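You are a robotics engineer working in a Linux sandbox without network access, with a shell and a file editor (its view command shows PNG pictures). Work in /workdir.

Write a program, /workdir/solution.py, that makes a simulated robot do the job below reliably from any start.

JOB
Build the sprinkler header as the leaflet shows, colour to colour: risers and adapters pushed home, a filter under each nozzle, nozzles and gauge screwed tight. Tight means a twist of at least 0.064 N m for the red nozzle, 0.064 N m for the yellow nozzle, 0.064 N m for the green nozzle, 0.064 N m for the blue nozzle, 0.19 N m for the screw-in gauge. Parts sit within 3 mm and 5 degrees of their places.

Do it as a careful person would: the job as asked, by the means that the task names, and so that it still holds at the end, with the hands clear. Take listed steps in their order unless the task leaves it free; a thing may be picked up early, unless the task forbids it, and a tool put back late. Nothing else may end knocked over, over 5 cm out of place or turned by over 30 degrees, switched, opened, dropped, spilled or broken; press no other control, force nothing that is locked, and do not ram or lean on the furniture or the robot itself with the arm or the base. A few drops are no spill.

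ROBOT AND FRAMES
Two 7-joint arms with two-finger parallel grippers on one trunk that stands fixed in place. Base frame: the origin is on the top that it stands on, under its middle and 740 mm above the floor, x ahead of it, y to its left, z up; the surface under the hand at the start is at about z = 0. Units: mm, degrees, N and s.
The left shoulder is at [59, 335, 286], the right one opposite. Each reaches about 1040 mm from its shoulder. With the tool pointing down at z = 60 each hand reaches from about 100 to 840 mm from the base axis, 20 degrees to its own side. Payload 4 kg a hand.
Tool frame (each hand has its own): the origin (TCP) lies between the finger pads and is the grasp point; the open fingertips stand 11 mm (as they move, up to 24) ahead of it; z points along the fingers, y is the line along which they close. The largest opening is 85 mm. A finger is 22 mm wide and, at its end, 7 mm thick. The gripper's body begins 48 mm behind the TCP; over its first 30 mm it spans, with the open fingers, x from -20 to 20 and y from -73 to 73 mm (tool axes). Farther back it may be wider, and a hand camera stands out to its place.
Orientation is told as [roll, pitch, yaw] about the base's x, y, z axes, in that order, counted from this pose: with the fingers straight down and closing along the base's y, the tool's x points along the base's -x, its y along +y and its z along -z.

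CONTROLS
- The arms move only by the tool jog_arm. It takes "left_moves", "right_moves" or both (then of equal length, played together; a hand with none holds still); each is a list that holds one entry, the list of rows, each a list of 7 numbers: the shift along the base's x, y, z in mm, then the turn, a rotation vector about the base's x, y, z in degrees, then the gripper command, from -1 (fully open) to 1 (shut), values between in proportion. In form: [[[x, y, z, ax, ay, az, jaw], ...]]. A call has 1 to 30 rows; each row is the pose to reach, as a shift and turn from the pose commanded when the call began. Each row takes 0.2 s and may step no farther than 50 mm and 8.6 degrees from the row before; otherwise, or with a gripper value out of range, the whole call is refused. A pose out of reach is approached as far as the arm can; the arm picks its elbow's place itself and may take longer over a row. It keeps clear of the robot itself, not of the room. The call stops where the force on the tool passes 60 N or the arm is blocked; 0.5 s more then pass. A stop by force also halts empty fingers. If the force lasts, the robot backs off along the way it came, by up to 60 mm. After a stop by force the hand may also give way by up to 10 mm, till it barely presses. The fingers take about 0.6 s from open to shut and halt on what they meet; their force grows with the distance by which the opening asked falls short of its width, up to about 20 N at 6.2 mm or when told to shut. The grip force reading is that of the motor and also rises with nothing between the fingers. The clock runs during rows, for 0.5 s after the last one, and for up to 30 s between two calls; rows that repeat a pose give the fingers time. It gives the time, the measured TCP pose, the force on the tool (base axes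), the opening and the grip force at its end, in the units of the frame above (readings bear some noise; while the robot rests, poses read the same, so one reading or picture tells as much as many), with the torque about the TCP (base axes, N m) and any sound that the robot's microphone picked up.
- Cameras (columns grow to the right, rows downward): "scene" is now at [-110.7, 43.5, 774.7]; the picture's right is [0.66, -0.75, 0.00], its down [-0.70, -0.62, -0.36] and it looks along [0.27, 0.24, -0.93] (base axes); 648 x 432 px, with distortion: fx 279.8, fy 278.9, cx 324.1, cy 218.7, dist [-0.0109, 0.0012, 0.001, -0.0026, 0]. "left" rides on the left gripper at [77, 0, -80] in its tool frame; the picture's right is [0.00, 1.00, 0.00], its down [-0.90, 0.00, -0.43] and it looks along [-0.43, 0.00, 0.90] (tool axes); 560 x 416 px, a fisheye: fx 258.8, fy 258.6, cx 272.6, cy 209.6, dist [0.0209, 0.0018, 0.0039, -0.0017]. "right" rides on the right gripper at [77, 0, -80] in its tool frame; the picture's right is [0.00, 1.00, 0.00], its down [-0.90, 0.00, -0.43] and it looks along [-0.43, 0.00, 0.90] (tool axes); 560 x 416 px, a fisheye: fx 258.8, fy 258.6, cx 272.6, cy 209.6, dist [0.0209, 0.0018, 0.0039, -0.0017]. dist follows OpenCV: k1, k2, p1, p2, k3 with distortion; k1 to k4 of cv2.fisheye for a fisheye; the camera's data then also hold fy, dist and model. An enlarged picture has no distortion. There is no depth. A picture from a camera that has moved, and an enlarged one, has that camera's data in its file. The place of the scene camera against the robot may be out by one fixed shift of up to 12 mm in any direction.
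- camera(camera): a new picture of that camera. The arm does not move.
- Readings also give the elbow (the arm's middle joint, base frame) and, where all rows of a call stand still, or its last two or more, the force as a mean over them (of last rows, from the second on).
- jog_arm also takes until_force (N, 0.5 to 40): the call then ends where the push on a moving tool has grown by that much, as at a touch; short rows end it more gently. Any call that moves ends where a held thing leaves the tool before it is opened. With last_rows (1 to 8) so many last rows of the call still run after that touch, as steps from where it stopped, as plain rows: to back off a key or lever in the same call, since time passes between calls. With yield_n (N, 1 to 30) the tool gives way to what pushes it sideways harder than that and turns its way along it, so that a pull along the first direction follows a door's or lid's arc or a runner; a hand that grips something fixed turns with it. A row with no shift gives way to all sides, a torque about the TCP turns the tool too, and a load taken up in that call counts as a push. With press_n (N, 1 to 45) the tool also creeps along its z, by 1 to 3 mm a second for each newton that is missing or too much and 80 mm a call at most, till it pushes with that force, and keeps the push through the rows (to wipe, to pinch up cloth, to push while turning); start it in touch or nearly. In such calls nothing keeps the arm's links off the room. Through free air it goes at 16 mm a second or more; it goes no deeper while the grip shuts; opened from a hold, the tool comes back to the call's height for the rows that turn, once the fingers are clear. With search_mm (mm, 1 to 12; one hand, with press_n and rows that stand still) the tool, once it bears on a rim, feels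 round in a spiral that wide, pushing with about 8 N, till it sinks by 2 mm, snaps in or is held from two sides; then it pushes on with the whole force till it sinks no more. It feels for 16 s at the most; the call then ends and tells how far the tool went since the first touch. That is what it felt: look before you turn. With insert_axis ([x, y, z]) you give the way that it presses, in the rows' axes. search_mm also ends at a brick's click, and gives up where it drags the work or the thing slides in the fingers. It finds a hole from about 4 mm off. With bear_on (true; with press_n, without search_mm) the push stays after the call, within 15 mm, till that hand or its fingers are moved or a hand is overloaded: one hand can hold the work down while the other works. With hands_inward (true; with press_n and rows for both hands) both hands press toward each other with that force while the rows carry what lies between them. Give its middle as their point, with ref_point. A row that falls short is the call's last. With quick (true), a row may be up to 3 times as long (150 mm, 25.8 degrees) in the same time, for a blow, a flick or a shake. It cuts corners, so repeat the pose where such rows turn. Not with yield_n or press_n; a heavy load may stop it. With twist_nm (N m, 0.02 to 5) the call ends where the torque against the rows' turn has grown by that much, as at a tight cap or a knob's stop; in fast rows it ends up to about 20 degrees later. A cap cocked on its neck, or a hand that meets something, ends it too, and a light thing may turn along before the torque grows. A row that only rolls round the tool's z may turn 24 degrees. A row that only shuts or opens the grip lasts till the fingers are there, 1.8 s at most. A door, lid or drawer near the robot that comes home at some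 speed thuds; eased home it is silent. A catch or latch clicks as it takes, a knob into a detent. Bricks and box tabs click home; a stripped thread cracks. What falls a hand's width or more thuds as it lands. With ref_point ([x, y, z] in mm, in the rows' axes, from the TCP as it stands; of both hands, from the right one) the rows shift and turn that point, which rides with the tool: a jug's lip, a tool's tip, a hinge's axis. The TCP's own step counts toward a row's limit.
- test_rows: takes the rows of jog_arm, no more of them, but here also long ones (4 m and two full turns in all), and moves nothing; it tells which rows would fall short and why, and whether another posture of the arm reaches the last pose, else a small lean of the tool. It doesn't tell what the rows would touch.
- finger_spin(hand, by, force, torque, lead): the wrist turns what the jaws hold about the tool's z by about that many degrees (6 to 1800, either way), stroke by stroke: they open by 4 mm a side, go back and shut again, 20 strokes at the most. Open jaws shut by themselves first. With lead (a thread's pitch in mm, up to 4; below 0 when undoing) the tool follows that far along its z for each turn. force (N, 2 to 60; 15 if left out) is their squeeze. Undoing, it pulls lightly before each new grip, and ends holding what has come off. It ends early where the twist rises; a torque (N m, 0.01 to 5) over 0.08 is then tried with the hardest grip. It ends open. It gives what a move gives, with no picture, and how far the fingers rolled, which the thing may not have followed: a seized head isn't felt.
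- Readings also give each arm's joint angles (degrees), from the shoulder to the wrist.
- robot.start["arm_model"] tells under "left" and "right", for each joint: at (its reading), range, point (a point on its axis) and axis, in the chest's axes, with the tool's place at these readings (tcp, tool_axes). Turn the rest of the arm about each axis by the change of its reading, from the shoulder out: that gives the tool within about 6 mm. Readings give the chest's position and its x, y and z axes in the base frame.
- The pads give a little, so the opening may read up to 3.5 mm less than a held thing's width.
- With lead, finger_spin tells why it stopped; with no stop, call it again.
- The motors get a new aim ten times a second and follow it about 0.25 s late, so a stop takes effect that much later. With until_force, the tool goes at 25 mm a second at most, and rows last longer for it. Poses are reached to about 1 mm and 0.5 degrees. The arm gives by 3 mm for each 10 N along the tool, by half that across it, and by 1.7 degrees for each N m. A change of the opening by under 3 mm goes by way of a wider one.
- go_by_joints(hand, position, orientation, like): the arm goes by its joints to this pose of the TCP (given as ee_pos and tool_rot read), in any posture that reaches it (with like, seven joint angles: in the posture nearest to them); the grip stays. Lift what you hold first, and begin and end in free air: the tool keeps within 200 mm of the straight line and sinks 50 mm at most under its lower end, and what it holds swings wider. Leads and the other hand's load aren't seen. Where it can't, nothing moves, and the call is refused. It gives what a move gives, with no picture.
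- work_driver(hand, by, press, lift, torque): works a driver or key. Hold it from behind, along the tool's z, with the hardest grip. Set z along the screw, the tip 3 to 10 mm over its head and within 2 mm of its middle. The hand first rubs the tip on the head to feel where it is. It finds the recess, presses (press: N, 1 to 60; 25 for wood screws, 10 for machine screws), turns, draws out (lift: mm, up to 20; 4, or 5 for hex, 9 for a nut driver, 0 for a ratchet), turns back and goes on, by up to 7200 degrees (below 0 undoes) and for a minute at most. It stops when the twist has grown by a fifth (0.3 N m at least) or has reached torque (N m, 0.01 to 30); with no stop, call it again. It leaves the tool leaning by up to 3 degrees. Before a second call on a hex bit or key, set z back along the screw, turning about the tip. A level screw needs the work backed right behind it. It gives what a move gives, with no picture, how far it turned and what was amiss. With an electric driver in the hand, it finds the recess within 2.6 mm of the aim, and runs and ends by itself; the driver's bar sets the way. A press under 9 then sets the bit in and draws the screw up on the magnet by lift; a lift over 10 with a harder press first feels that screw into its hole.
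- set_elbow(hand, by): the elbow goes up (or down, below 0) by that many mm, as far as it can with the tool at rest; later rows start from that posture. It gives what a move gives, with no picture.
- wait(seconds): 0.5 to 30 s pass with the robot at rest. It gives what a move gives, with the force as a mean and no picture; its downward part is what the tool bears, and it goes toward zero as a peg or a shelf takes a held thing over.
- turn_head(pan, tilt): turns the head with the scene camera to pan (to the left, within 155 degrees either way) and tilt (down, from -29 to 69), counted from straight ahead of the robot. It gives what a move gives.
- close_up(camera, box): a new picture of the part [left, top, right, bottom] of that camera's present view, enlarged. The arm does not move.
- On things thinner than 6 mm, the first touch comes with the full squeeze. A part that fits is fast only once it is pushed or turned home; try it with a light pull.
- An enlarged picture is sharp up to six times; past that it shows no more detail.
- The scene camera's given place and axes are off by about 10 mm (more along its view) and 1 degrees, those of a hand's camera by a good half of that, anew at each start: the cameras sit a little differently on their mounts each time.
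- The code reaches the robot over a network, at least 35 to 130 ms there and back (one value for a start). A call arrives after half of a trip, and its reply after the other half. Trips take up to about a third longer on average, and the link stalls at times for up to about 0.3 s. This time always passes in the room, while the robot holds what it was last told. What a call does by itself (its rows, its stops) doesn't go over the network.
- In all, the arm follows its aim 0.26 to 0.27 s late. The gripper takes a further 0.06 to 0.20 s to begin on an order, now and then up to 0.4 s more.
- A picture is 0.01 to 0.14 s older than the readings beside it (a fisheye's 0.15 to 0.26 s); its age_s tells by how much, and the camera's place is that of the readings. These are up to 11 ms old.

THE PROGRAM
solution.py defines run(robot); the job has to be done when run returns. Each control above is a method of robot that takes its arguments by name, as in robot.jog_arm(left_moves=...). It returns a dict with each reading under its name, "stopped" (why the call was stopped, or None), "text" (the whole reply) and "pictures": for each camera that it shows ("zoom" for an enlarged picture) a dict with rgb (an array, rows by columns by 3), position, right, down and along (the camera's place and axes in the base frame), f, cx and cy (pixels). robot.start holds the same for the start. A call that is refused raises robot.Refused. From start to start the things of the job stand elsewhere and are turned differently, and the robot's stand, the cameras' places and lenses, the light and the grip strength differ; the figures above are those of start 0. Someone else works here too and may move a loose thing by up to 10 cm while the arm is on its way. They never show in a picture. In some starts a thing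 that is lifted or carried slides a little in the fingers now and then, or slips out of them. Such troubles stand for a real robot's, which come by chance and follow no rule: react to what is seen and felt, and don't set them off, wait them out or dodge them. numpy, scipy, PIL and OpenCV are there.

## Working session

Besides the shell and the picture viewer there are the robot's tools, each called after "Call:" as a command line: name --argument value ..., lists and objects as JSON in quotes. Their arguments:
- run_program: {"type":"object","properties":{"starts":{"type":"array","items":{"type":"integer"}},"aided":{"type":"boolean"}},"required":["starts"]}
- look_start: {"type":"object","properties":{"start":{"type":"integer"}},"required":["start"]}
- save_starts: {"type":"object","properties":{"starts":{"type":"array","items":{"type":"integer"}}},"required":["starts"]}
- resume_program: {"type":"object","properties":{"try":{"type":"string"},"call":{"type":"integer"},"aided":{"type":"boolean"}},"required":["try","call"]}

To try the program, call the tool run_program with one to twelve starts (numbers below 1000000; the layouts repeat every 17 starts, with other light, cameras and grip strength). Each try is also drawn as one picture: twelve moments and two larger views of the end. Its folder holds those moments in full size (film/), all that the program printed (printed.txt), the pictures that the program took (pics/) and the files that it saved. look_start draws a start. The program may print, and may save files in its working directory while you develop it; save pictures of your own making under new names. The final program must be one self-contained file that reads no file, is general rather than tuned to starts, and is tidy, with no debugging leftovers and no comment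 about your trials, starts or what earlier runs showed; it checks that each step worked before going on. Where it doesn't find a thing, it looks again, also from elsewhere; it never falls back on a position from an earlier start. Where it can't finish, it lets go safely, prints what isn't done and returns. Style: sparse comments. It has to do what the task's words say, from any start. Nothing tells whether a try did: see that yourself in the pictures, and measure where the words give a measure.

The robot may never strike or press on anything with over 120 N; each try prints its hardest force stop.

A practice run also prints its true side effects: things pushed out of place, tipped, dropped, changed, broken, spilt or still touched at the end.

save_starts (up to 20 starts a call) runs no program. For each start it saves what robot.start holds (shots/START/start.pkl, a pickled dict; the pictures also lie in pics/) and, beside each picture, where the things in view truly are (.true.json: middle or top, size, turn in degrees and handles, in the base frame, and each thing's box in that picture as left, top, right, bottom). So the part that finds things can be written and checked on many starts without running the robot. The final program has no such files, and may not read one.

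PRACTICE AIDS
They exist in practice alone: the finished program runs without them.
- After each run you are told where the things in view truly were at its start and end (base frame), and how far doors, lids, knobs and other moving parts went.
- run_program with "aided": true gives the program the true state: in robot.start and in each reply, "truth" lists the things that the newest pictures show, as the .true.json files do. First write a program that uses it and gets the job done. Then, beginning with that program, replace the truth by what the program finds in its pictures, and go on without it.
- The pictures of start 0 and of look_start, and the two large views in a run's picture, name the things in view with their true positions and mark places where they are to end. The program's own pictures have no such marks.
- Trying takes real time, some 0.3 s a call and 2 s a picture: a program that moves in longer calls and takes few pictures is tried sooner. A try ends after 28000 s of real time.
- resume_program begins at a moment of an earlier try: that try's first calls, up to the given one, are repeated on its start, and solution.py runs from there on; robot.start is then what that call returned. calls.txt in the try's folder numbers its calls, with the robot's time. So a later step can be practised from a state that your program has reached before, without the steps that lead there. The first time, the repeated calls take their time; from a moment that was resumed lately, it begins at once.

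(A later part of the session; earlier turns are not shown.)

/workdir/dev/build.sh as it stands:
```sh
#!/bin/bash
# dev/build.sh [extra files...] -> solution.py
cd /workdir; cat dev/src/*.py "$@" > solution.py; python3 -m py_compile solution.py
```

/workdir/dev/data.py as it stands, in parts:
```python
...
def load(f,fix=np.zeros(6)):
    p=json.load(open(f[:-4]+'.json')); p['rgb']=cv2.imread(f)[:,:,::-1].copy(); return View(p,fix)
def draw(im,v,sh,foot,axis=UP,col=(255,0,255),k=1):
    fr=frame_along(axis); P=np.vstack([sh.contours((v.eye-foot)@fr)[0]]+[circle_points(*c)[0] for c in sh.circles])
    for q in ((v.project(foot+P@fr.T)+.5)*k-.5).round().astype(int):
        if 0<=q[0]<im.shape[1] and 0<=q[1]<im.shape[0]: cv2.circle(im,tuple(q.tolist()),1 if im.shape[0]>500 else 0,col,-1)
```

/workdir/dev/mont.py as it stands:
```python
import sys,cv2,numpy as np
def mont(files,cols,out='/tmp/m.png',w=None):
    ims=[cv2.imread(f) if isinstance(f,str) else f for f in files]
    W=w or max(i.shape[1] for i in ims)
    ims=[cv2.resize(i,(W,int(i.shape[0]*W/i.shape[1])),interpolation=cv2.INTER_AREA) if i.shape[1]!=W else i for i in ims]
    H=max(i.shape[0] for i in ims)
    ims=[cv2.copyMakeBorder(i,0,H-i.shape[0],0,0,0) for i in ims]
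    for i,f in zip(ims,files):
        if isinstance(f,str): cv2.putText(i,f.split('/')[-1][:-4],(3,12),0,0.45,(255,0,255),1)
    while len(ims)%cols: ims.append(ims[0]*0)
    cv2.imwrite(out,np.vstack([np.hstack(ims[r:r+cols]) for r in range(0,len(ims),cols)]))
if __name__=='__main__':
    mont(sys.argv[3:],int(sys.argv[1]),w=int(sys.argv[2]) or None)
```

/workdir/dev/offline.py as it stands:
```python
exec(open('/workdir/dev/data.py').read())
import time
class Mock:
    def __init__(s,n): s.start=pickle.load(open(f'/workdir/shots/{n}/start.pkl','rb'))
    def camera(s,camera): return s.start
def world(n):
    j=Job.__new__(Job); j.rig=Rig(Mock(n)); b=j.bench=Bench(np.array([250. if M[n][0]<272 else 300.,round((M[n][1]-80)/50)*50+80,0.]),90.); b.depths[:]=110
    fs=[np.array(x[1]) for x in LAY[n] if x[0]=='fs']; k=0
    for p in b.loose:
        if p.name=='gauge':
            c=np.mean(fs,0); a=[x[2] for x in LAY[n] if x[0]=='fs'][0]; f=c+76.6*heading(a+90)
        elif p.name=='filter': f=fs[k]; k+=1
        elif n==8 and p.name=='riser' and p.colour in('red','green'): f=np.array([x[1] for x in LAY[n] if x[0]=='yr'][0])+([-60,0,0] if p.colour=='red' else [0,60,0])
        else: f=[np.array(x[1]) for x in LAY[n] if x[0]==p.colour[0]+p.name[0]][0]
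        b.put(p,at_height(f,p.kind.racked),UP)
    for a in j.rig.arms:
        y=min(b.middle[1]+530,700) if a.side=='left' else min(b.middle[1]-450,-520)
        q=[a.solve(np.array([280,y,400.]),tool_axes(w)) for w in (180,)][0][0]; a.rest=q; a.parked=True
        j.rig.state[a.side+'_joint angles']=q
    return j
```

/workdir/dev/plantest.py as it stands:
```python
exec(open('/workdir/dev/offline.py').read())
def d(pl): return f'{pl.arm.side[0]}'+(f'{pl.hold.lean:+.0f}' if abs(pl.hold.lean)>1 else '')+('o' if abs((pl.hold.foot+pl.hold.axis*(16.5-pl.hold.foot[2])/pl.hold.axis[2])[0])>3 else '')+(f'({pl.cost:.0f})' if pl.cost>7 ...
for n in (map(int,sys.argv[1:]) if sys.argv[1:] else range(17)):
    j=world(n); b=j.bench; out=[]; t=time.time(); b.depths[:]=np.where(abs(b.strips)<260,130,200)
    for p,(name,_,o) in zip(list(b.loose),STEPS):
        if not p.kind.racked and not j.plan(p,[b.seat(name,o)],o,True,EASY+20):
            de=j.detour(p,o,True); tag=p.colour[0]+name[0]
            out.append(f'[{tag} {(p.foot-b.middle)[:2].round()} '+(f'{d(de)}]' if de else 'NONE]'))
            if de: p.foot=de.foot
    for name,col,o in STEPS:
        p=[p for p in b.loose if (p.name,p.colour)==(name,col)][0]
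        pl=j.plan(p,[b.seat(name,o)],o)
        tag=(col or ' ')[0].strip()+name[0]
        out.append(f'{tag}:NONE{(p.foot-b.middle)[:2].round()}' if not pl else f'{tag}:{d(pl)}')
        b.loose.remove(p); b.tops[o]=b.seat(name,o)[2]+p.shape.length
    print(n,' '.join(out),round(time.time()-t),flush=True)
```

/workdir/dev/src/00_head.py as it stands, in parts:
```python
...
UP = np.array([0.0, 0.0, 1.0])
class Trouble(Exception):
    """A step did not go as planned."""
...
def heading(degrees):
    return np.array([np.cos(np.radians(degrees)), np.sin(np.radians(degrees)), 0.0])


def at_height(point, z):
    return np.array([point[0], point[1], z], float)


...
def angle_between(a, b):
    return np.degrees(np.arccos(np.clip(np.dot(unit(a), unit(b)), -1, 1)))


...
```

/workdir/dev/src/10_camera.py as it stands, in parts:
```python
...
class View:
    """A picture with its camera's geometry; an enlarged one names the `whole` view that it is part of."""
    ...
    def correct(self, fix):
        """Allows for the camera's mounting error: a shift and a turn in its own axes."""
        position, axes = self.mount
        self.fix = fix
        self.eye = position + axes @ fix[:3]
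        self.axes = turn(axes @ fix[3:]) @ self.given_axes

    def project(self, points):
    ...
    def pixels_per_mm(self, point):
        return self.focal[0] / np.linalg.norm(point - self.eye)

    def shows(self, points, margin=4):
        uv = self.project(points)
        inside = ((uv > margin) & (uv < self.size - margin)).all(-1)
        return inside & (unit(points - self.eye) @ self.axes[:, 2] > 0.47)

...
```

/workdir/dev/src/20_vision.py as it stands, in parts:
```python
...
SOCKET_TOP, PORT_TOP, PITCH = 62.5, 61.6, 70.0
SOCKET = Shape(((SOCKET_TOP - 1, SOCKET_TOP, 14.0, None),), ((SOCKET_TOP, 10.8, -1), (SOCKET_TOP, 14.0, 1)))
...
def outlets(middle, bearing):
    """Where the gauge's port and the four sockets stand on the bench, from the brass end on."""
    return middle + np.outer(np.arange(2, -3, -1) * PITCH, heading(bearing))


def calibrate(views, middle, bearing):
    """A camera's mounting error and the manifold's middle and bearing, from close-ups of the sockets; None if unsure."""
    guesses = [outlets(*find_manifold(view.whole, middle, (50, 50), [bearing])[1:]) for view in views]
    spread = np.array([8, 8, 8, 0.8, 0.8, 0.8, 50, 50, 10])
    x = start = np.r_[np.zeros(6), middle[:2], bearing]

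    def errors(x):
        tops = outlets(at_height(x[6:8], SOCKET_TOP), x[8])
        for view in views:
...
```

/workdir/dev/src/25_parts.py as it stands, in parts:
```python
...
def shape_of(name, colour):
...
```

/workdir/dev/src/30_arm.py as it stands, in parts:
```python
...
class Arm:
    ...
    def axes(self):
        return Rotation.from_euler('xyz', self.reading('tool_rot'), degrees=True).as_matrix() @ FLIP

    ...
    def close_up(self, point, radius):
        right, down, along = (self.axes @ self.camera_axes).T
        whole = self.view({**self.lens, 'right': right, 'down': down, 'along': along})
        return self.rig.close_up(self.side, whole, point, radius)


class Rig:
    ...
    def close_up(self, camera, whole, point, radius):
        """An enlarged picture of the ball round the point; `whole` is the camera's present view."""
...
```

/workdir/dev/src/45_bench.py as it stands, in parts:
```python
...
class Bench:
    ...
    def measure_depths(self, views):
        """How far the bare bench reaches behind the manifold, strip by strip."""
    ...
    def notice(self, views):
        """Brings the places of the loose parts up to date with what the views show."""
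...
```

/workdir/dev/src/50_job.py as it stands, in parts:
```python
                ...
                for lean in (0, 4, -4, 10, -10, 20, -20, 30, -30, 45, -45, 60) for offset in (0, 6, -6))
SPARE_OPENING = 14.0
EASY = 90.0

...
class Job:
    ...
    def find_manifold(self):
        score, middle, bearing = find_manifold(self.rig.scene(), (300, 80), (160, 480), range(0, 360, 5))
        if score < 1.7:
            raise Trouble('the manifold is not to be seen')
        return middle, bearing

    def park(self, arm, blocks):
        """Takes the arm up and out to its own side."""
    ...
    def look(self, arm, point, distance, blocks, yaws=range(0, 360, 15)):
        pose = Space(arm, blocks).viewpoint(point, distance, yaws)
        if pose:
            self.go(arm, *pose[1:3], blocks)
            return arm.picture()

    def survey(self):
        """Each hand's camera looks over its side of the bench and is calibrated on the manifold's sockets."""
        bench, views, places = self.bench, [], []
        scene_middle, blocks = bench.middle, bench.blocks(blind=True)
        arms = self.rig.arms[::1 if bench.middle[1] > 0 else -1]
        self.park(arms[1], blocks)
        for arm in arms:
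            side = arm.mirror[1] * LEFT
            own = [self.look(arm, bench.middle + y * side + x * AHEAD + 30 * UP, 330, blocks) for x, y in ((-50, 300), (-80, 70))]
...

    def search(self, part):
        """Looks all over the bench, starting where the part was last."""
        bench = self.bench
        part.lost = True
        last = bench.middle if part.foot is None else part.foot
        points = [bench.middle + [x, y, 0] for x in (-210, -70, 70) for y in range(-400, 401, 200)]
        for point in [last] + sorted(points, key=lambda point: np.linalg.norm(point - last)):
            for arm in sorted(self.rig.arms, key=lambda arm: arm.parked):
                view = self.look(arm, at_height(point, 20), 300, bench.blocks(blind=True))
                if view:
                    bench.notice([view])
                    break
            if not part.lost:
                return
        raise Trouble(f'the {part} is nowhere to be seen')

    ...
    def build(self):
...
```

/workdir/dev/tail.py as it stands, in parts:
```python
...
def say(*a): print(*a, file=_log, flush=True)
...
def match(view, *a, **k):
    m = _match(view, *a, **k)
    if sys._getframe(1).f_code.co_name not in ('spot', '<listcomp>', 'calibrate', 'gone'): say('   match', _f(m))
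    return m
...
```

```bash
cd /workdir; cat > dev/brief.sh <<'E'
#!/bin/bash
# dev/brief.sh log [from to]: compact log
grep -n "" $1 | sed -n "${2:-1},${3:-\$}p" | grep -v -E "^[0-9]+:(< measure_hold|> measure_hold|< step|< fit|> park)" | grep -v -E "^[0-9]+:  [0-9]+ t[0-9]+ [lr] (go_b|jog_ \[[^]]*\]  ->).* q +(\[[^]]*\])? *$" | sed -E 's/ +/ /g; s/\[ /[/g; s/stopped in row ([0-9]+) \((left|right) hand\): the force on the tool changed[^[]*/TOUCH\1 /; s/ cpu[0-9]+//; s/ax\[-?0.0, -?0.0, 1.0\] //' | cut -c1-${W:-200}
E
chmod +x dev/brief.sh; dev/brief.sh runs/018_start2/log.txt 150 | sed -E 's/, \(\[[0-9., -]*\], [0-9]+\), \(.*//' | head -n 150
```

```text
150: 102 t372 l jog_ [0. 0. -47.5 0. 0. 0. 0. ] {'until_force': 8} -> [241.1 435.8 88.4] [0. -4. -110.] F [0. -0.5 0.6] gap 42.4 q 
153: 104 close_up left [([241.0, 435.0, 52.0], 0)]
154: match M([240.8 435.9 10. ] e0.34 p0.60 r0.73 s0.65)
157:> fit left 2
162: 109 close_up left [([250.0, 79.0, 126.0], 0)]
163: match M([250.2 80.1 84.8] e0.32 p0.94 r0.75 s1.01)
166: 111 t387 l jog_ [0. 0. -23. 0. 0. 0. 1.] {'until_force': 5} -> [250.1 80.7 136.7] [0. -4. -140.] F [0.1 -0.3 -3.6] gap 27.0 q TOUCH7 
167: 112 t390 l jog_ [0.3 -1. -18.7 0. 0. 0. 1. ] {'until_force': 20} -> [251.2 79.1 126. ] [0. -4. -140.] F [-2.5 3.3 16.5] gap 27.8 q ['heard: snap']
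171: 116 close_up left [([250.0, 79.0, 89.0], 1)]
172: match M([250.3 78.5 47.5] e0.44 p1.01 r0.81 s1.27)
175:> step riser green 3
176:> pick Plan(61 left green riser lean-20 f[28.7 0. 95.3] at[190.9 412.7 109.3] to[249.5 10.1 47.5])
181: 121 close_up left [([186.0, 411.0, 61.0], 0)]
182: match M([186.2 410.4 10. ] e0.38 p0.70 r0.81 s0.84)
184: 123 t407 l jog_ [0. 0. -47.5 0. 0. 0. 0. ] {'until_force': 8} -> [191. 414.1 110.2] [-0. -20. -140.] F [0.1 -0.2 -0.7] gap 40.9 q 
187: 125 close_up left [([186.0, 410.0, 61.0], 0)]
188: match M([186.8 411.6 10. ] e0.33 p0.59 r0.80 s0.66)
191:> fit left 3
196: 130 close_up left [([250.0, 9.0, 135.0], 0)]
197: match M([250.3 10.7 84.5] e0.38 p0.88 r0.80 s1.04)
200: 132 t422 l jog_ [0. 0. -23. 0. 0. 0. 1.] {'until_force': 5} -> [253.3 14.4 157.2] [0. -20. -130.] F [1.6 -1.1 -3.7] gap 27.4 q TOUCH7 
201: 133 t424 l jog_ [-0.4 -0.9 -17.5 0. 0. 0. 1. ] {'until_force': 20} -> [254.1 11.9 149. ] [0. -20. -130.] F [-0.9 1.2 12. ] gap 27.4 q 
205: 137 close_up left [([249.0, 8.0, 100.0], 2)]
206: match M([247.7 5.3 47.5] e0.40 p0.95 r0.82 s1.16)
209:> step riser blue 4
210:> pick Plan(13 left blue riser lean0 f[0. 0. 115.] at[264.8 377.3 125. ] to[249. -59.9 47.5])
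213: 140 close_up left [([266.0, 380.0, 70.0], 0)]
214: match M([266. 381. 10.] e0.54 p0.62 r0.79 s0.82)
216: 142 t438 l jog_ [0. 0. -47.5 0. 0. 0. 0. ] {'until_force': 8} -> [266.2 380.7 124.8] [-0. -0. -140.] F [0.3 0.2 -0.4] gap 42.0 q 
219: 144 close_up left [([266.0, 380.0, 70.0], 0)]
220: match M([265.9 381.3 10. ] e0.31 p0.67 r0.76 s0.72)
223:> fit left 4
227: 148 close_up left [([248.0, -61.0, 144.0], 0)]
228: match M([248.6 -59.7 84.5] e0.37 p0.90 r0.75 s1.00)
231: 150 t450 l jog_ [0. 0. -23. 0. 0. 0. 1.] {'until_force': 5} -> [249.4 -60.3 172.6] [-0. 0. -160.] F [0.7 -0.5 -2.6] gap 27.3 q TOUCH8 
232: 151 t453 l jog_ [-0.4 -0.1 -18.1 0. 0. 0. 1. ] {'until_force': 20} -> [250.1 -62.1 162.8] [0. 0. -160.] F [-1.3 1.4 12.9] gap 27.3 q ['heard: snap']
236: 155 close_up left [([250.0, -61.0, 108.0], 2)]
237: match M([249.3 -62.9 47.5] e0.43 p1.00 r0.80 s1.23)
240:> step adapter red 1
241:> pick Plan(34 right red adapter lean0 f[0. 0. 43.] at[96.7 205.2 43. ] to[250.6 150.1 97.5])
248: 161 close_up right [([93.0, 205.0, 24.0], 0)]
249: match M([95.3 205. 0. ] e0.58 p0.91 r0.62 s1.09)
251: 163 t476 r jog_ [0. 0. -48.5 0. 0. 0. 0. ] {'until_force': 8} -> [96.2 205.1 43.1] [-0. 0. 150.] F [-0.3 -0.3 0.8] gap 41.3 q 
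254: 165 close_up right [([94.0, 207.0, 24.0], 0)]
255: match M([97.3 206.2 0. ] ax[-0.0, -0.01, 1.0] e0.38 p0.90 r0.52 s0.81)
258:> fit right 1
262: 169 close_up right [([248.0, 151.0, 159.0], 1)]
263: match M([251.5 149.6 134.9] e0.36 p0.94 r0.53 s0.84)
266: 171 t487 r jog_ [0. 0. -23. 0. 0. 0. 1.] {'until_force': 5} -> [248.2 150.1 137.3] [0. 0. 130.] F [0. 0.1 0.3] gap 27.1 q 
267: 172 t489 r jog_ [0. 0. -5. 0. 0. 0. 1.] {'until_force': 20} -> [247.8 150.5 132.3] [0. 0. 130.] F [-0.7 -0.9 0.2] gap 27.1 q 
271: 176 close_up right [([312.0, 172.0, 14.0], 92)]
272: match M([255.3 152.2 97.5] e0.02 p0.09 r0.01 s0.00)
275:> step adapter yellow 2
276:> pick Plan(5 right yellow adapter lean0 f[0. 0. 43.] at[149.2 116.8 43. ] to[250.1 80.1 115.5])
281: 181 close_up right [([147.0, 116.0, 24.0], 0)]
282: match M([148.8 114.9 0. ] e0.58 p0.99 r0.67 s1.23)
284: 183 t502 r jog_ [0. 0. -48.5 0. 0. 0. 0. ] {'until_force': 8} -> [147.7 115.4 42.2] [0. 0. 130.] F [0.4 -0.4 -0.3] gap 41.1 q 
287: 185 close_up right [([147.0, 116.0, 24.0], 0)]
288: match M([149.9 114.4 0. ] e0.41 p0.98 r0.44 s0.83)
291:> fit right 2
295: 189 close_up right [([247.0, 81.0, 176.0], 0)]
296: match M([250.1 79.4 152.2] e0.34 p0.96 r0.43 s0.73)
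299: 191 t512 r jog_ [0. 0. -23. 0. 0. 0. 1.] {'until_force': 5} -> [247.8 82.2 171.9] [0. 0. 130.] F [-0.5 0.3 -0.1] gap 27.4 q TOUCH6 
300: 192 t515 r jog_ [0.2 -0.7 -22.2 0. 0. 0. 1. ] {'until_force': 20} -> [249.2 82.6 158.2] [-0. -0. 130.] F [0.5 -2.2 15.1] gap 27.4 q ['heard: snap']
304: 196 close_up right [([249.0, 83.0, 140.0], 3)]
305: match M([249.7 82.5 115.5] e0.51 p0.96 r0.65 s1.11)
308:> step adapter green 3
309:> pick Plan(29 right green adapter lean0 f[-6. 0. 43.] at[304.1 225.8 43. ] to[249.5 10.1 133.5])
313: 200 close_up right [([294.0, 235.0, 24.0], 0)]
314: match M([296.5 232.1 -0. ] e0.29 p0.87 r0.22 s0.50)
315:! pick: the green adapter is not where it was
316:> search green adapter
319: 203 camera right [([294.0, 235.0, 24.0], 0)]
320:> pick Plan(27 right green adapter lean0 f[-6. 0. 43.] at[302.1 235.1 43. ] to[249.5 10.1 133.5])
323: 206 close_up right [([294.0, 235.0, 24.0], 0)]
324: match M([296.2 236.5 0. ] e0.54 p0.94 r0.72 s1.18)
326: 208 t537 r jog_ [0. 0. -48.5 0. 0. 0. 0. ] {'until_force': 8} -> [301.7 237.5 43.5] [0. 0. -170.] F [0. -0.1 0.1] gap 40.8 q 
329: 210 close_up right [([294.0, 236.0, 24.0], 0)]
330: match M([296.9 237.7 0. ] e0.33 p0.94 r0.56 s0.83)
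333:> fit right 3
338: 215 close_up right [([247.0, 7.0, 195.0], 1)]
339: match M([249. 10.4 170.7] ax[0.01, -0.0, 1.0] e0.31 p0.86 r0.56 s0.74)
342: 217 t550 r jog_ [0. 0. -23. 0. 0. 0. 1.] {'until_force': 5} -> [254. 12.3 186.2] [-0. -0. -140.] F [2.2 1. -3.7] gap 27.0 q TOUCH8 
343: 218 t552 r jog_ [-0.4 -0.1 -17. 0. 0. 0. 1. ] {'until_force': 20} -> [255.4 13.6 177.5] [-0. 0. -140.] F [0. 0.8 12.3] gap 27.0 q ['heard: snap, snap']
347: 222 close_up right [([249.0, 8.0, 158.0], 0)]
348: match M([249.9 10.3 133.5] e0.59 p0.77 r0.76 s1.03)
351:> step adapter blue 4
352:> pick Plan(67 right blue adapter lean-20 f[10.2 0. 44.5] at[203.6 97.2 45.3] to[249. -59.9 151.5])
356: 226 close_up right [([205.0, 102.0, 24.0], 0)]
357: match M([202.5 100.9 0. ] e0.51 p0.98 r0.76 s1.25)
359: 228 t571 r jog_ [0. 0. -48.5 0. 0. 0. 0. ] {'until_force': 8} -> [197.4 102.1 45. ] [-0. -20. 0.] F [1.7 -0.4 0.4] gap 41.6 q 
362: 230 close_up right [([205.0, 102.0, 24.0], 0)]
363: match M([200.3 101.1 0. ] e0.34 p0.98 r0.65 s0.97)
366:> fit right 4
371: 235 close_up right [([253.0, -62.0, 212.0], 0)]
372: match M([249.2 -59.7 188.1] e0.34 p0.96 r0.65 s0.95)
375: 237 t583 r jog_ [0. 0. -23. 0. 0. 0. 1.] {'until_force': 5} -> [247.2 -56.8 211.8] [-0. -20. -40.] F [0. 0.3 0.7] gap 26.8 q TOUCH4 
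376: 238 t585 r jog_ [0.1 -0.2 -23.3 0. 0. 0. 1. ] {'until_force': 20} -> [246.1 -56. 209.9] [-0. -20. -40.] F [-0.5 0.2 -0.1] gap 27.1 q TOUCH7 
380: 242 close_up right [([258.0, -64.0, 185.0], 25)]
381: match M([254. -63.8 151.5] e0.19 p0.69 r0.12 s0.26)
384:> step filter None 1
385:> pick Plan(32 left filter lean0 f[0. 0. 46.] at[224.1 -214.8 58. ] to[250.6 150.1 124.5])
391: 247 close_up left [([188.0, -240.0, 27.0], 0)
392: match M([226.1 -214.9 12. ] e0.75 p0.96 r0.74 s1.44)
394: 249 t610 l jog_ [0. 0. -31.5 0. 0. 0. 0.3] {'until_force': 8} -> [226.8 -215.5 58.7] [-0. 0. 0.] F [0.4 0.4 -0.1] gap 28.2 q 
397: 251 close_up left [([188.0, -240.0, 27.0], 0)
398: match M([225.6 -215.9 12. ] e0.32 p0.82 r0.26 s0.54)
401:> fit left 1
406: 256 close_up left [([188.0, -240.0, 27.0], 0)
407: match M([245.8 148.2 168.1] e0.21 p0.90 r0.31 s0.47)
410: 258 t625 l jog_ [0. 0. -29. 0. 0. 0. 1.] {'until_force': 5} -> [255.9 152.1 168.7] [-0. -0. 20.] F [-0.8 -0.5 0.1] gap 13.9 q 
413: 261 close_up left [([188.0, -240.0, 27.0], 0)
414: match M([245.8 149.3 124.5] e0.06 p0.26 r0.08 s0.04)
417:> step filter None 2
418:> pick Plan(11 left filter lean0 f[0. 0. 46.] at[252.5 -253.4 58. ] to[250.1 80.1 142.5])
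422: 265 close_up left [([188.0, -240.0, 27.0], 0)
423: match M([250.8 -253.4 12. ] e0.77 p0.87 r0.76 s1.33)
425: 267 t638 l jog_ [0. 0. -31.5 0. 0. 0. 0.3] {'until_force': 8} -> [251.1 -253.7 58.3] [-0. -0. 0.] F [0. 0.6 0.5] gap 27.3 q 
428: 269 close_up left [([188.0, -240.0, 27.0], 0)
429: match M([249.9 -255.3 12. ] e0.22 p0.77 r0.20 s0.33)
432:> fit left 2
437: 274 close_up left [([188.0, -240.0, 27.0], 0)
438: match M([245.3 81.5 185.9] e0.19 p0.93 r0.30 s0.46)
441: 276 t651 l jog_ [0. 0. -29. 0. 0. 0. 1.] {'until_force': 5} -> [255.9 80.5 210.5] [-0. 0. 10.] F [-0.6 0.1 0.2] gap 13.8 q TOUCH5 
444: 279 close_up left [([188.0, -240.0, 27.0], 0)
445: match M([255.3 81.7 142.5] e0.11 p0.71 r0.22 s0.24)
448:> step filter None 3
449:> pick Plan(12 left filter lean0 f[0. 0. 46.] at[214.6 -277.7 58. ] to[249.5 10.1 160.5])
453: 283 close_up left [([188.0, -240.0, 27.0], 0)
454: match M([212.7 -277.6 12. ] e0.76 p0.59 r0.72 s0.90)
456: 285 t664 l jog_ [0. 0. -31.5 0. 0. 0. 0.3] {'until_force': 8} -> [213.1 -277.6 57.8] [-0. -0. -40.] F [-0.7 0. 0.9] gap 27.5 q 
459: 287 close_up left [([188.0, -240.0, 27.0], 0)
460: match M([212.1 -277.5 12. ] e0.30 p0.67 r0.23 s0.40)
463:> fit left 3
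468: 292 close_up left [([188.0, -240.0, 27.0], 0)
469: match M([244.9 10. 203.6] ax[0.0, 0.01, 1.0] e0.25 p0.89 r0.30 s0.49)
472: 294 t677 l jog_ [0. 0. -29. 0. 0. 0. 1.] {'until_force': 5} -> [255. 10.8 228.4] [-0. 0. 10.] F [0.2 0.8 0.1] gap 13.6 q TOUCH5 
475: 297 close_up left [([188.0, -240.0, 27.0], 0)
476: match M([244.5 7. 160.5] e0.35 p0.21 r0.23 s0.15)
479:> step filter None 4
480:> pick Plan(7 left filter lean0 f[0. 0. 46.] at[189.9 -239.1 58. ] to[249. -59.9 178.5])
484: 301 close_up left [([188.0, -240.0, 27.0], 0)
485: match M([187.3 -239.5 12. ] e0.75 p0.53 r0.72 s0.79)
487: 303 t689 l jog_ [0. 0. -31.5 0. 0. 0. 0.3] {'until_force': 8} -> [188.2 -238.6 57.7] [0. 0. -20.] F [0.4 0.4 -0.1] gap 27.7 q 
490: 305 close_up left [([188.0, -239.0, 27.0], 0)
491: match M([186.9 -238.4 12. ] e0.28 p0.83 r0.25 s0.47)
494:> fit left 4
498: 309 close_up left [([251.0, -59.0, 237.0], 0)
499: match M([244.5 -59.1 222.3] e0.23 p0.86 r0.33 s0.48)
502: 311 t698 l jog_ [0. 0. -29. 0. 0. 0. 1.] {'until_force': 5} -> [255. -60.1 247.6] [0. 0. 0.] F [-0.3 0.7 1.4] gap 13.6 q TOUCH4 
```

```bash
cd /workdir; ls runs/018_start2/pics | head -30 | tr '\n' ' '; cat > dev/shots.py <<'E'
exec(open('/workdir/dev/data.py').read())
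def shots(run):
    S=pickle.load(open(f'/workdir/runs/{run}/shots.pkl','rb')); fs=sorted(glob.glob(f'/workdir/runs/{run}/pics/*zoom*.png'))
    assert len(fs)==len(S),(len(fs),len(S))
    for s,f in zip(S,fs):
        w=type('W',(),{'mount':s['mount']})(); s['file']=f
        s['view']=View({**s['pic'],'rgb':cv2.imread(f)[:,:,::-1].copy()},s['fix'],w)
        T=s['truth'] or []; T=T['things'] if isinstance(T,dict) else T; s['truth']=T
    return S
E
cat > /tmp/b.py <<'E'
exec(open('/workdir/dev/shots.py').read())
for run,my in (('018_start2',80),('018_start6',80)):
  S=shots(run)
  cal=[s for s in S if s['caller'] in('survey','w') and s['part'] is None]
  print(len(S),len(cal),[s['fix'].round(2) for s in (S[6],S[-1],S[len(S)//2])])
  for s in cal: print(s['n'],s['view'].rgb.shape,s['view'].focal,s['view'].eye,s['view'].axes[:,2])
E
python3 /tmp/b.py
```

```text
000_left.json 000_left.png 000_right.json 000_right.png 000_scene.json 000_scene.png 001_left.json 001_left.png 002_right.json 002_right.png 003_scene.json 003_scene.png 008_left.json 008_left.png 010_left.json 010_left.png 013_left.json 013_left.png 014_zoom.json 014_zoom.png 017_left.json 017_left.png 018_zoom.json 018_zoom.png 020_left.json 020_left.png 021_zoom.json 021_zoom.png 024_left.json 024_left.png 80 7 [array([0., 0., 0., 0., 0., 0.]), array([-2.4 , -2.48,  8.13,  0.49, -0.06,  0.56]), array([-2.4 , -2.48,  8.13,  0.49, -0.06,  0.56])]
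11 (560, 560, 3) [357.2 357.2] [235.34  61.66 280.99] [ 0.01  0.18 -0.98]
14 (560, 560, 3) [357.2 357.2] [310.01   3.54 269.43] [-0.43  0.04 -0.9 ]
17 (560, 560, 3) [506.2 506.2] [329.71  29.55 326.6 ] [-0.42  0.07 -0.9 ]
20 (560, 560, 3) [357.2 357.2] [292.73 -37.92 269.7 ] [-0.33  0.28 -0.9 ]
29 (560, 560, 3) [357.2 357.2] [310.5   74.03 268.79] [-0.43  0.04 -0.9 ]
32 (560, 560, 3) [358. 358.] [278.21  71.14 269.73] [-0.25 -0.35 -0.9 ]
35 (560, 560, 3) [500.4 500.4] [297.31 117.42 325.8 ] [-0.28 -0.33 -0.9 ]
10 6 [array([ 4.96, -1.6 , -9.53, -0.02,  0.62, -0.7 ]), array([-4.19, -0.11, -8.34,  0.08,  0.56,  0.19]), array([0., 0., 0., 0., 0., 0.])]
12 (560, 560, 3) [358. 358.] [257.36   6.07 268.76] [ 0.04  0.43 -0.9 ]
15 (560, 560, 3) [356.3 356.3] [337.85   3.7  269.33] [-0.43  0.04 -0.9 ]
18 (560, 560, 3) [499.5 499.5] [356.87  29.33 326.4 ] [-0.43  0.07 -0.9 ]
26 (560, 560, 3) [358. 358.] [336.1   61.12 269.14] [-0.41  0.11 -0.9 ]
29 (560, 560, 3) [358. 358.] [306.61  70.74 269.74] [-0.25 -0.35 -0.9 ]
32 (560, 560, 3) [500.4 500.4] [324.27 118.69 325.46] [-0.27 -0.33 -0.9 ]
```

```bash
cd /workdir
cat > /tmp/b.py <<'E'
exec(open('/workdir/dev/shots.py').read())
S=shots('018_start2'); fs=[]
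for n in (51,68,89,148,189,235,251,256):
    s=[x for x in S if x['n']==n][0]; v=s['view']; im=v.rgb[:,:,::-1].copy(); p,A=s['pose']; f,a=s['hold']
    draw(im,v,shape_of(*s['part']),p+A@f,A@a); cv2.imwrite(f'/tmp/h{n}.png',im); fs.append(f'/tmp/h{n}.png')
mont(fs,4,w=480)
E
python3 /tmp/b.py
```

```text
(no output)
```

View /tmp/m.png

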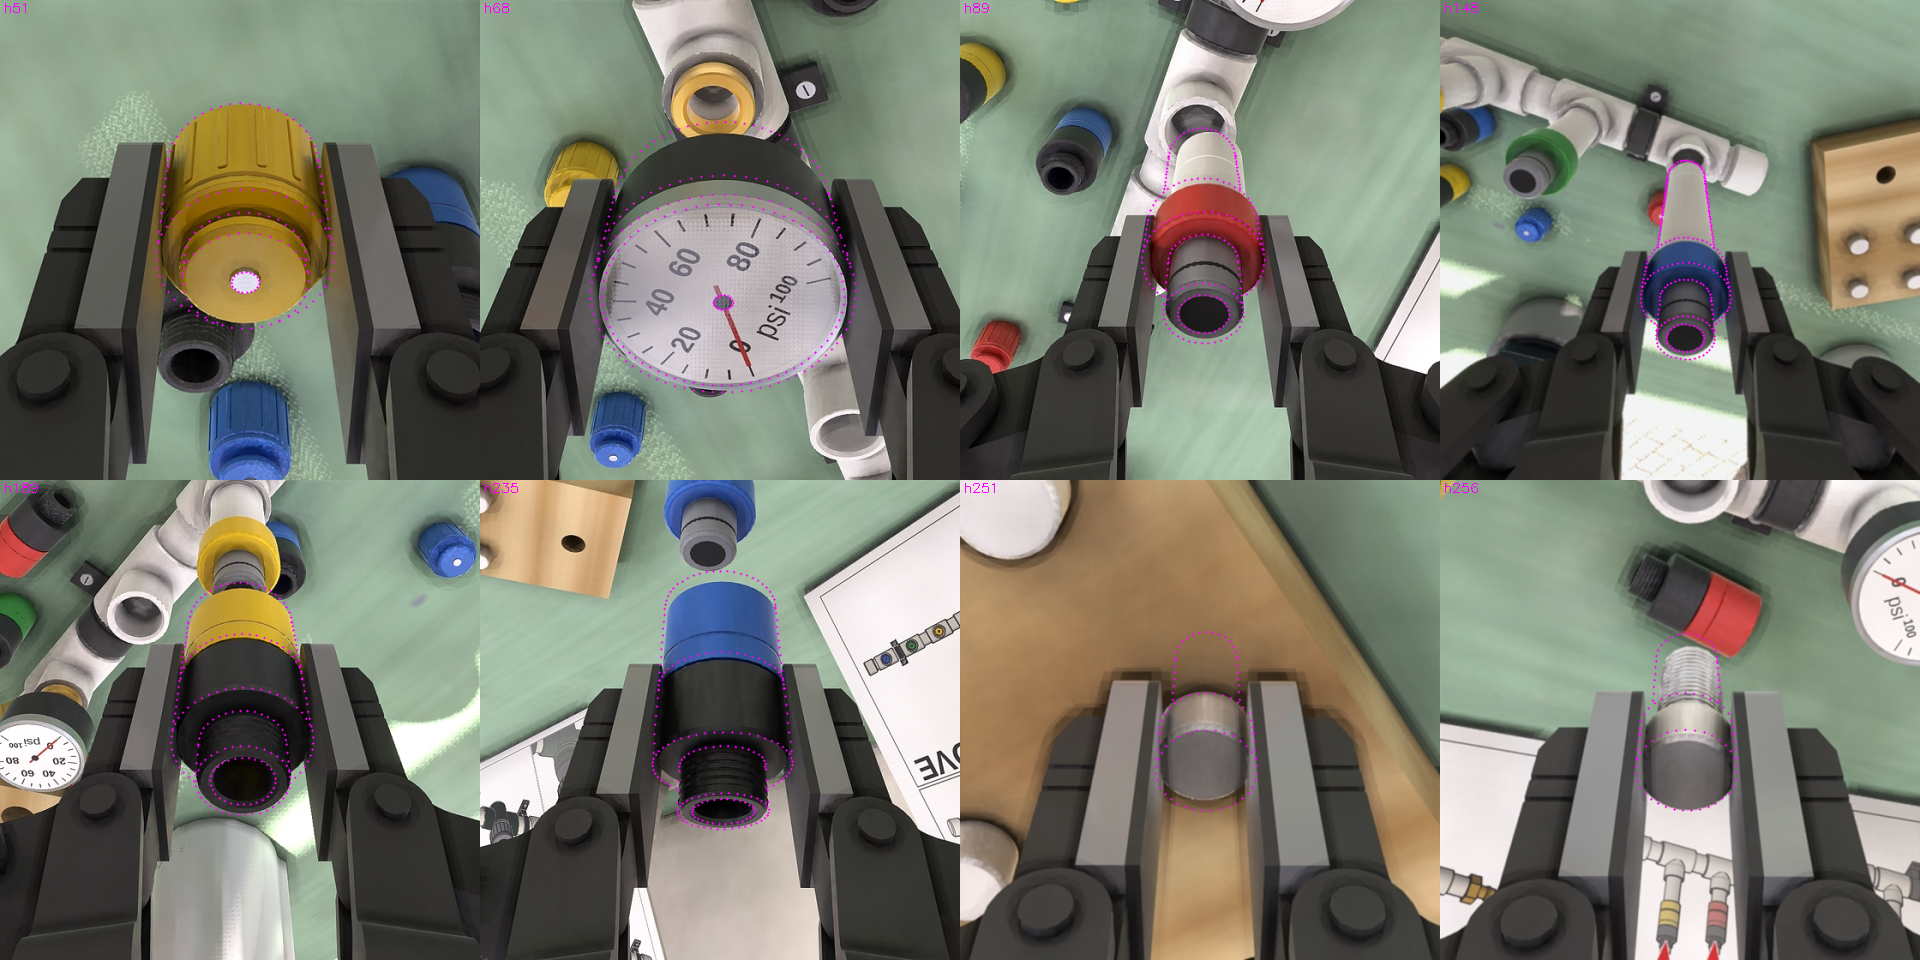

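```bash
cd /workdir; python3 - <<'E'
p='/workdir/dev/src/20_vision.py'; s=open(p).read()
i=s.index("def calibrate(")
s=s[:i]+'''def calibrate(sightings, middle, bearing):
    """A camera's mounting error and the manifold's middle and bearing, from (view, outlet, pixel); None if unsure."""
    spread = np.array([8, 8, 8, 0.8, 0.8, 0.8, 50, 50, 10])
    start = np.r_[np.zeros(6), middle[:2], bearing]

    def errors(x):
        tops = outlets(at_height(x[6:8], SOCKET_TOP), x[8])
        for view, _, _ in sightings:
            view.correct(x[:6])
        misses = [(view.project(tops[i]) - pixel) / view.pixels_per_mm(tops[i]) for view, i, pixel in sightings]
        return np.r_[np.ravel(misses), 0.05 * (x - start) / spread]

    x = least_squares(errors, start, loss='soft_l1', f_scale=0.3).x
    x = least_squares(errors, x, loss='cauchy', f_scale=0.3).x
    agree = np.linalg.norm(errors(x)[:-len(x)].reshape(-1, 2), axis=1) < 0.5
    poses = [view.whole for view, _, _ in itertools.compress(sightings, agree)]
    if len({pose for pose in poses if poses.count(pose) >= 2}) >= 4:
        return x[:6], at_height(x[6:8], 0), x[8]


'''
open(p,'w').write(s)

p='/workdir/dev/src/50_job.py'; s=open(p).read()
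i=s.index("    def survey("); j=s.index("    def search(")
s=s[:i]+'''    def calibrate(self, arm, blocks):
        """Finds how the hand's camera sits, from close-ups of the sockets; gives the manifold's place and the views."""
        bench, sightings, views = self.bench, [], []
        for along, yaw, distance in CALIBRATION_VIEWS:
            point = bench.middle + along * heading(bench.bearing) + SOCKET_TOP * UP
            whole = self.look(arm, point, distance, blocks, bench.bearing + yaw + np.array([0, -20, 20]))
            if not whole:
                continue
            views.append(whole)
            places = outlets(*find_manifold(whole, bench.middle, (50, 50), [bench.bearing])[1:])
            for i, top in enumerate(places + SOCKET_TOP * UP):
                if i and whole.shows(top, 30) and angle_between(whole.eye - top, UP) < 45:
                    view = self.rig.close_up(arm.side, whole, top, 34)
                    found = match(view, SOCKET, places[i], 14)
                    if found.ring > 0.25:
                        sightings.append((view, i, view.project(found.foot + SOCKET_TOP * UP)))
            result = len(views) >= 4 and calibrate(sightings, bench.middle, bench.bearing)
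            if result:
                arm.fix = result[0]
                return result[1:], views
        raise Trouble(f'the sockets are not clear to the {arm.side} camera')

    def survey(self):
        """Each hand's camera looks over its side of the bench."""
        bench, views, places = self.bench, [], []
        scene_middle, blocks = bench.middle, bench.blocks(blind=True)
        arms = self.rig.arms[::1 if bench.middle[1] > 0 else -1]
        self.park(arms[1], blocks)
        for arm in arms:
            wide = [self.look(arm, bench.middle + arm.mirror * point, 330, blocks) for point in ([-50, 300, 30], [-80, 70, 30])]
            place, near = self.calibrate(arm, blocks)
            places.append(place)
            for view in filter(None, wide + near):
                view.correct(arm.fix)
                views.append(view)
            self.park(arm, blocks)
        bench.middle, bench.bearing = (np.mean(values, 0) for values in zip(*places))
        scene = self.rig.scene()
        scene.correct(np.r_[(bench.middle - scene_middle) @ scene.axes, 0, 0, 0])
        bench.measure_depths(views + [scene])
        bench.notice(views)
        return places

'''+s[j:]
s=s.replace("SPARE_OPENING = 14.0\n","""# along the manifold, yaw against it, distance
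CALIBRATION_VIEWS = ((-70, 0, 170), (0, 0, 290), (-70, 180, 290), (0, 180, 170), (-35, 90, 180), (-70, 130, 280),
                     (0, 50, 180), (-35, 90, 280), (0, 130, 180), (-70, 50, 280))
SPARE_OPENING = 14.0
""")
open(p,'w').write(s)
E
cat > /tmp/t2.py <<'E'
_cal=calibrate
def calibrate(sightings,m,b):
    r=_cal(sightings,m,b); pickle.dump([(v.eye,i,px) for v,i,px in sightings],open('s.pkl','wb'))
    if r:
        tops=outlets(at_height(r[1],SOCKET_TOP),r[2])
        say('fix',r[0].round(2).tolist(),r[1].round(2).tolist(),round(r[2],3))
        for v,i,px in sightings: say('  ',i,v.whole.eye.round(),round(angle_between(v.eye-tops[i],UP)),((v.project(tops[i])-px)/v.pixels_per_mm(tops[i])).round(2).tolist())
    return r
def build(self):
    self.survey(); say(self.bench.depths); [say(p,p.lost,p.foot) for p in self.bench.loose]
Job.build=build
E
dev/build.sh dev/tail.py /tmp/t2.py
```

```text
(no output)
```

Call:
run_program --starts '[2,1,14,16]'

```text
start 2: the program ran to its end; ended at 95 s after 86 calls; force stops 0; side effects: none; picture: runs/019_start2/film.png
truly, at the start (base frame, mm): filter screen middle [189.0, -240.0, 27.0], turned -57.0 degrees; filter screen middle [214.0, -278.0, 27.0], turned -57.0 degrees; filter screen middle [227.0, -215.0, 27.0], turned -57.0 degrees; filter screen middle [252.0, -253.0, 27.0], turned -57.0 degrees; red-collared riser middle [211.0, 356.0, 43.0], turned -66.0 degrees; red spray adapter middle [93.0, 205.0, 24.0], turned -94.0 degrees; red nozzle middle [189.0, -60.0, 13.0], turned -90.0 degrees; yellow-collared riser middle [241.0, 435.0, 52.0], turned -66.0 degrees; yellow spray adapter middle [147.0, 116.0, 24.0], turned -120.0 degrees; yellow nozzle middle [291.0, 137.0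, 13.0], turned -114.0 degrees; green-collared riser middle [186.0, 411.0, 61.0], turned -66.0 degrees; green spray adapter middle [294.0, 235.0, 24.0], turned -93.0 degrees; green nozzle middle [93.0, -72.0, 13.0], turned -65.0 degrees; blue-collared riser middle [266.0, 380.0, 70.0], turned -66.0 degrees; blue spray adapter middle [205.0, 102.0, 24.0], turned -81.0 degrees; blue nozzle middle [134.0, 41.0, 13.0], turned -104.0 degrees
truly, at the end (base frame, mm): filter screen middle [189.0, -240.0, 27.0], turned -57.0 degrees; filter screen middle [214.0, -278.0, 27.0], turned -57.0 degrees; filter screen middle [227.0, -215.0, 27.0], turned -57.0 degrees; filter screen middle [252.0, -253.0, 27.0], turned -57.0 degrees; red-collared riser middle [211.0, 356.0, 43.0], turned -66.0 degrees; red spray adapter middle [93.0, 205.0, 24.0], turned -94.0 degrees; red nozzle middle [189.0, -60.0, 13.0], turned -90.0 degrees; yellow-collared riser middle [241.0, 435.0, 52.0], turned -66.0 degrees; yellow spray adapter middle [147.0, 116.0, 24.0], turned -120.0 degrees; yellow nozzle middle [291.0, 137.0, 13.0], turned -114.0 degrees; green-collared riser middle [186.0, 411.0, 61.0], turned -66.0 degrees; green spray adapter middle [294.0, 235.0, 24.0], turned -93.0 degrees; green nozzle middle [93.0, -72.0, 13.0], turned -65.0 degrees; blue-collared riser middle [266.0, 380.0, 70.0], turned -66.0 degrees; blue spray adapter middle [205.0, 102.0, 24.0], turned -81.0 degrees; blue nozzle middle [134.0, 41.0, 13.0], turned -104.0 degrees

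start 1: the program ran to its end; ended at 90 s after 70 calls; force stops 0; side effects: none; picture: runs/019_start1/film.png
truly, at the start (base frame, mm): filter screen middle [230.0, -262.0, 27.0], turned -62.0 degrees; filter screen middle [251.0, -303.0, 27.0], turned -62.0 degrees; filter screen middle [270.0, -240.0, 27.0], turned -62.0 degrees; filter screen middle [292.0, -281.0, 27.0], turned -62.0 degrees; red-collared riser middle [295.0, 337.0, 43.0], turned -100.0 degrees; red spray adapter middle [58.0, 154.0, 24.0], turned -69.0 degrees; red nozzle middle [126.0, -57.0, 13.0], turned -52.0 degrees; yellow-collared riser middle [364.0, 386.0, 52.0], turned -100.0 degrees; yellow spray adapter middle [210.0, 2.0, 24.0], turned -71.0 degrees; yellow nozzle middle [195.0, 169.0, 13.0], turned -96.0 degrees; green-collared riser middle [305.0, 396.0, 61.0], turned -100.0 degrees; green spray adapter middle [150.0, 216.0, 24.0], turned -112.0 degrees; green nozzle middle [188.0, -88.0, 13.0], turned -93.0 degrees; blue-collared riser middle [354.0, 327.0, 70.0], turned -100.0 degrees; blue spray adapter middle [91.0, 100.0, 24.0], turned -99.0 degrees; blue nozzle middle [100.0, 25.0, 13.0], turned -66.0 degrees
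truly, at the end (base frame, mm): filter screen middle [230.0, -262.0, 27.0], turned -62.0 degrees; filter screen middle [251.0, -303.0, 27.0], turned -62.0 degrees; filter screen middle [270.0, -240.0, 27.0], turned -62.0 degrees; filter screen middle [292.0, -281.0, 27.0], turned -62.0 degrees; red-collared riser middle [295.0, 337.0, 43.0], turned -100.0 degrees; red spray adapter middle [58.0, 154.0, 24.0], turned -69.0 degrees; red nozzle middle [126.0, -57.0, 13.0], turned -52.0 degrees; yellow-collared riser middle [364.0, 386.0, 52.0], turned -100.0 degrees; yellow spray adapter middle [210.0, 2.0, 24.0], turned -71.0 degrees; yellow nozzle middle [195.0, 169.0, 13.0], turned -96.0 degrees; green-collared riser middle [305.0, 396.0, 61.0], turned -100.0 degrees; green spray adapter middle [150.0, 216.0, 24.0], turned -112.0 degrees; green nozzle middle [188.0, -88.0, 13.0], turned -93.0 degrees; blue-collared riser middle [354.0, 327.0, 70.0], turned -100.0 degrees; blue spray adapter middle [91.0, 100.0, 24.0], turned -99.0 degrees; blue nozzle middle [100.0, 25.0, 13.0], turned -66.0 degrees

start 14: the program ran to its end; ended at 69 s after 61 calls; force stops 0; side effects: none; picture: runs/019_start14/film.png
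truly, at the start (base frame, mm): filter screen middle [296.0, -509.0, 27.0], turned -120.0 degrees; filter screen middle [273.0, -549.0, 27.0], turned -120.0 degrees; filter screen middle [336.0, -532.0, 27.0], turned -120.0 degrees; filter screen middle [313.0, -572.0, 27.0], turned -120.0 degrees; red-collared riser middle [72.0, 94.0, 43.0], turned -101.0 degrees; red spray adapter middle [219.0, -175.0, 24.0], turned -128.0 degrees; red nozzle middle [70.0, -251.0, 13.0], turned -101.0 degrees; yellow-collared riser middle [142.0, 142.0, 52.0], turned -101.0 degrees; yellow spray adapter middle [278.0, -254.0, 24.0], turned -97.0 degrees; yellow nozzle middle [143.0, -235.0, 13.0], turned -81.0 degrees; green-collared riser middle [83.0, 153.0, 61.0], turned -101.0 degrees; green spray adapter middle [90.0, -63.0, 24.0], turned -129.0 degrees; green nozzle middle [293.0, -318.0, 13.0], turned -111.0 degrees; blue-collared riser middle [131.0, 83.0, 70.0], turned -101.0 degrees; blue spray adapter middle [169.0, -94.0, 24.0], turned -92.0 degrees; blue nozzle middle [153.0, -192.0, 13.0], turned -84.0 degrees
truly, at the end (base frame, mm): filter screen middle [296.0, -509.0, 27.0], turned -120.0 degrees; filter screen middle [273.0, -549.0, 27.0], turned -120.0 degrees; filter screen middle [336.0, -532.0, 27.0], turned -120.0 degrees; filter screen middle [313.0, -572.0, 27.0], turned -120.0 degrees; red-collared riser middle [72.0, 94.0, 43.0], turned -101.0 degrees; red spray adapter middle [219.0, -175.0, 24.0], turned -128.0 degrees; red nozzle middle [70.0, -251.0, 13.0], turned -101.0 degrees; yellow-collared riser middle [142.0, 142.0, 52.0], turned -101.0 degrees; yellow spray adapter middle [278.0, -254.0, 24.0], turned -97.0 degrees; yellow nozzle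 middle [143.0, -235.0, 13.0], turned -81.0 degrees; green-collared riser middle [83.0, 153.0, 61.0], turned -101.0 degrees; green spray adapter middle [90.0, -63.0, 24.0], turned -129.0 degrees; green nozzle middle [293.0, -318.0, 13.0], turned -111.0 degrees; blue-collared riser middle [131.0, 83.0, 70.0], turned -101.0 degrees; blue spray adapter middle [169.0, -94.0, 24.0], turned -92.0 degrees; blue nozzle middle [153.0, -192.0, 13.0], turned -84.0 degrees

start 16: the program ran to its end; ended at 78 s after 63 calls; force stops 0; side effects: none; picture: runs/019_start16/film.png
truly, at the start (base frame, mm): filter screen middle [138.0, 67.0, 27.0], turned -87.0 degrees; filter screen middle [141.0, 21.0, 27.0], turned -87.0 degrees; filter screen middle [184.0, 70.0, 27.0], turned -87.0 degrees; filter screen middle [187.0, 24.0, 27.0], turned -87.0 degrees; red-collared riser middle [74.0, 678.0, 43.0], turned -99.0 degrees; red spray adapter middle [107.0, 542.0, 24.0], turned -109.0 degrees; red nozzle middle [292.0, 300.0, 13.0], turned -100.0 degrees; yellow-collared riser middle [142.0, 728.0, 52.0], turned -99.0 degrees; yellow spray adapter middle [182.0, 405.0, 24.0], turned -115.0 degrees; yellow nozzle middle [205.0, 350.0, 13.0], turned -98.0 degrees; green-collared riser middle [83.0, 738.0, 61.0], turned -99.0 degrees; green spray adapter middle [162.0, 535.0, 24.0], turned -115.0 degrees; green nozzle middle [208.0, 194.0, 13.0], turned -78.0 degrees; blue-collared riser middle [133.0, 669.0, 70.0], turned -99.0 degrees; blue spray adapter middle [154.0, 477.0, 24.0], turned -58.0 degrees; blue nozzle middle [208.0, 291.0, 13.0], turned -98.0 degrees
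truly, at the end (base frame, mm): filter screen middle [138.0, 67.0, 27.0], turned -87.0 degrees; filter screen middle [141.0, 21.0, 27.0], turned -87.0 degrees; filter screen middle [184.0, 70.0, 27.0], turned -87.0 degrees; filter screen middle [187.0, 24.0, 27.0], turned -87.0 degrees; red-collared riser middle [74.0, 678.0, 43.0], turned -99.0 degrees; red spray adapter middle [107.0, 542.0, 24.0], turned -109.0 degrees; red nozzle middle [292.0, 300.0, 13.0], turned -100.0 degrees; yellow-collared riser middle [142.0, 728.0, 52.0], turned -99.0 degrees; yellow spray adapter middle [182.0, 405.0, 24.0], turned -115.0 degrees; yellow nozzle middle [205.0, 350.0, 13.0], turned -98.0 degrees; green-collared riser middle [83.0, 738.0, 61.0], turned -99.0 degrees; green spray adapter middle [162.0, 535.0, 24.0], turned -115.0 degrees; green nozzle middle [208.0, 194.0, 13.0], turned -78.0 degrees; blue-collared riser middle [133.0, 669.0, 70.0], turned -99.0 degrees; blue spray adapter middle [154.0, 477.0, 24.0], turned -58.0 degrees; blue nozzle middle [208.0, 291.0, 13.0], turned -98.0 degrees
```

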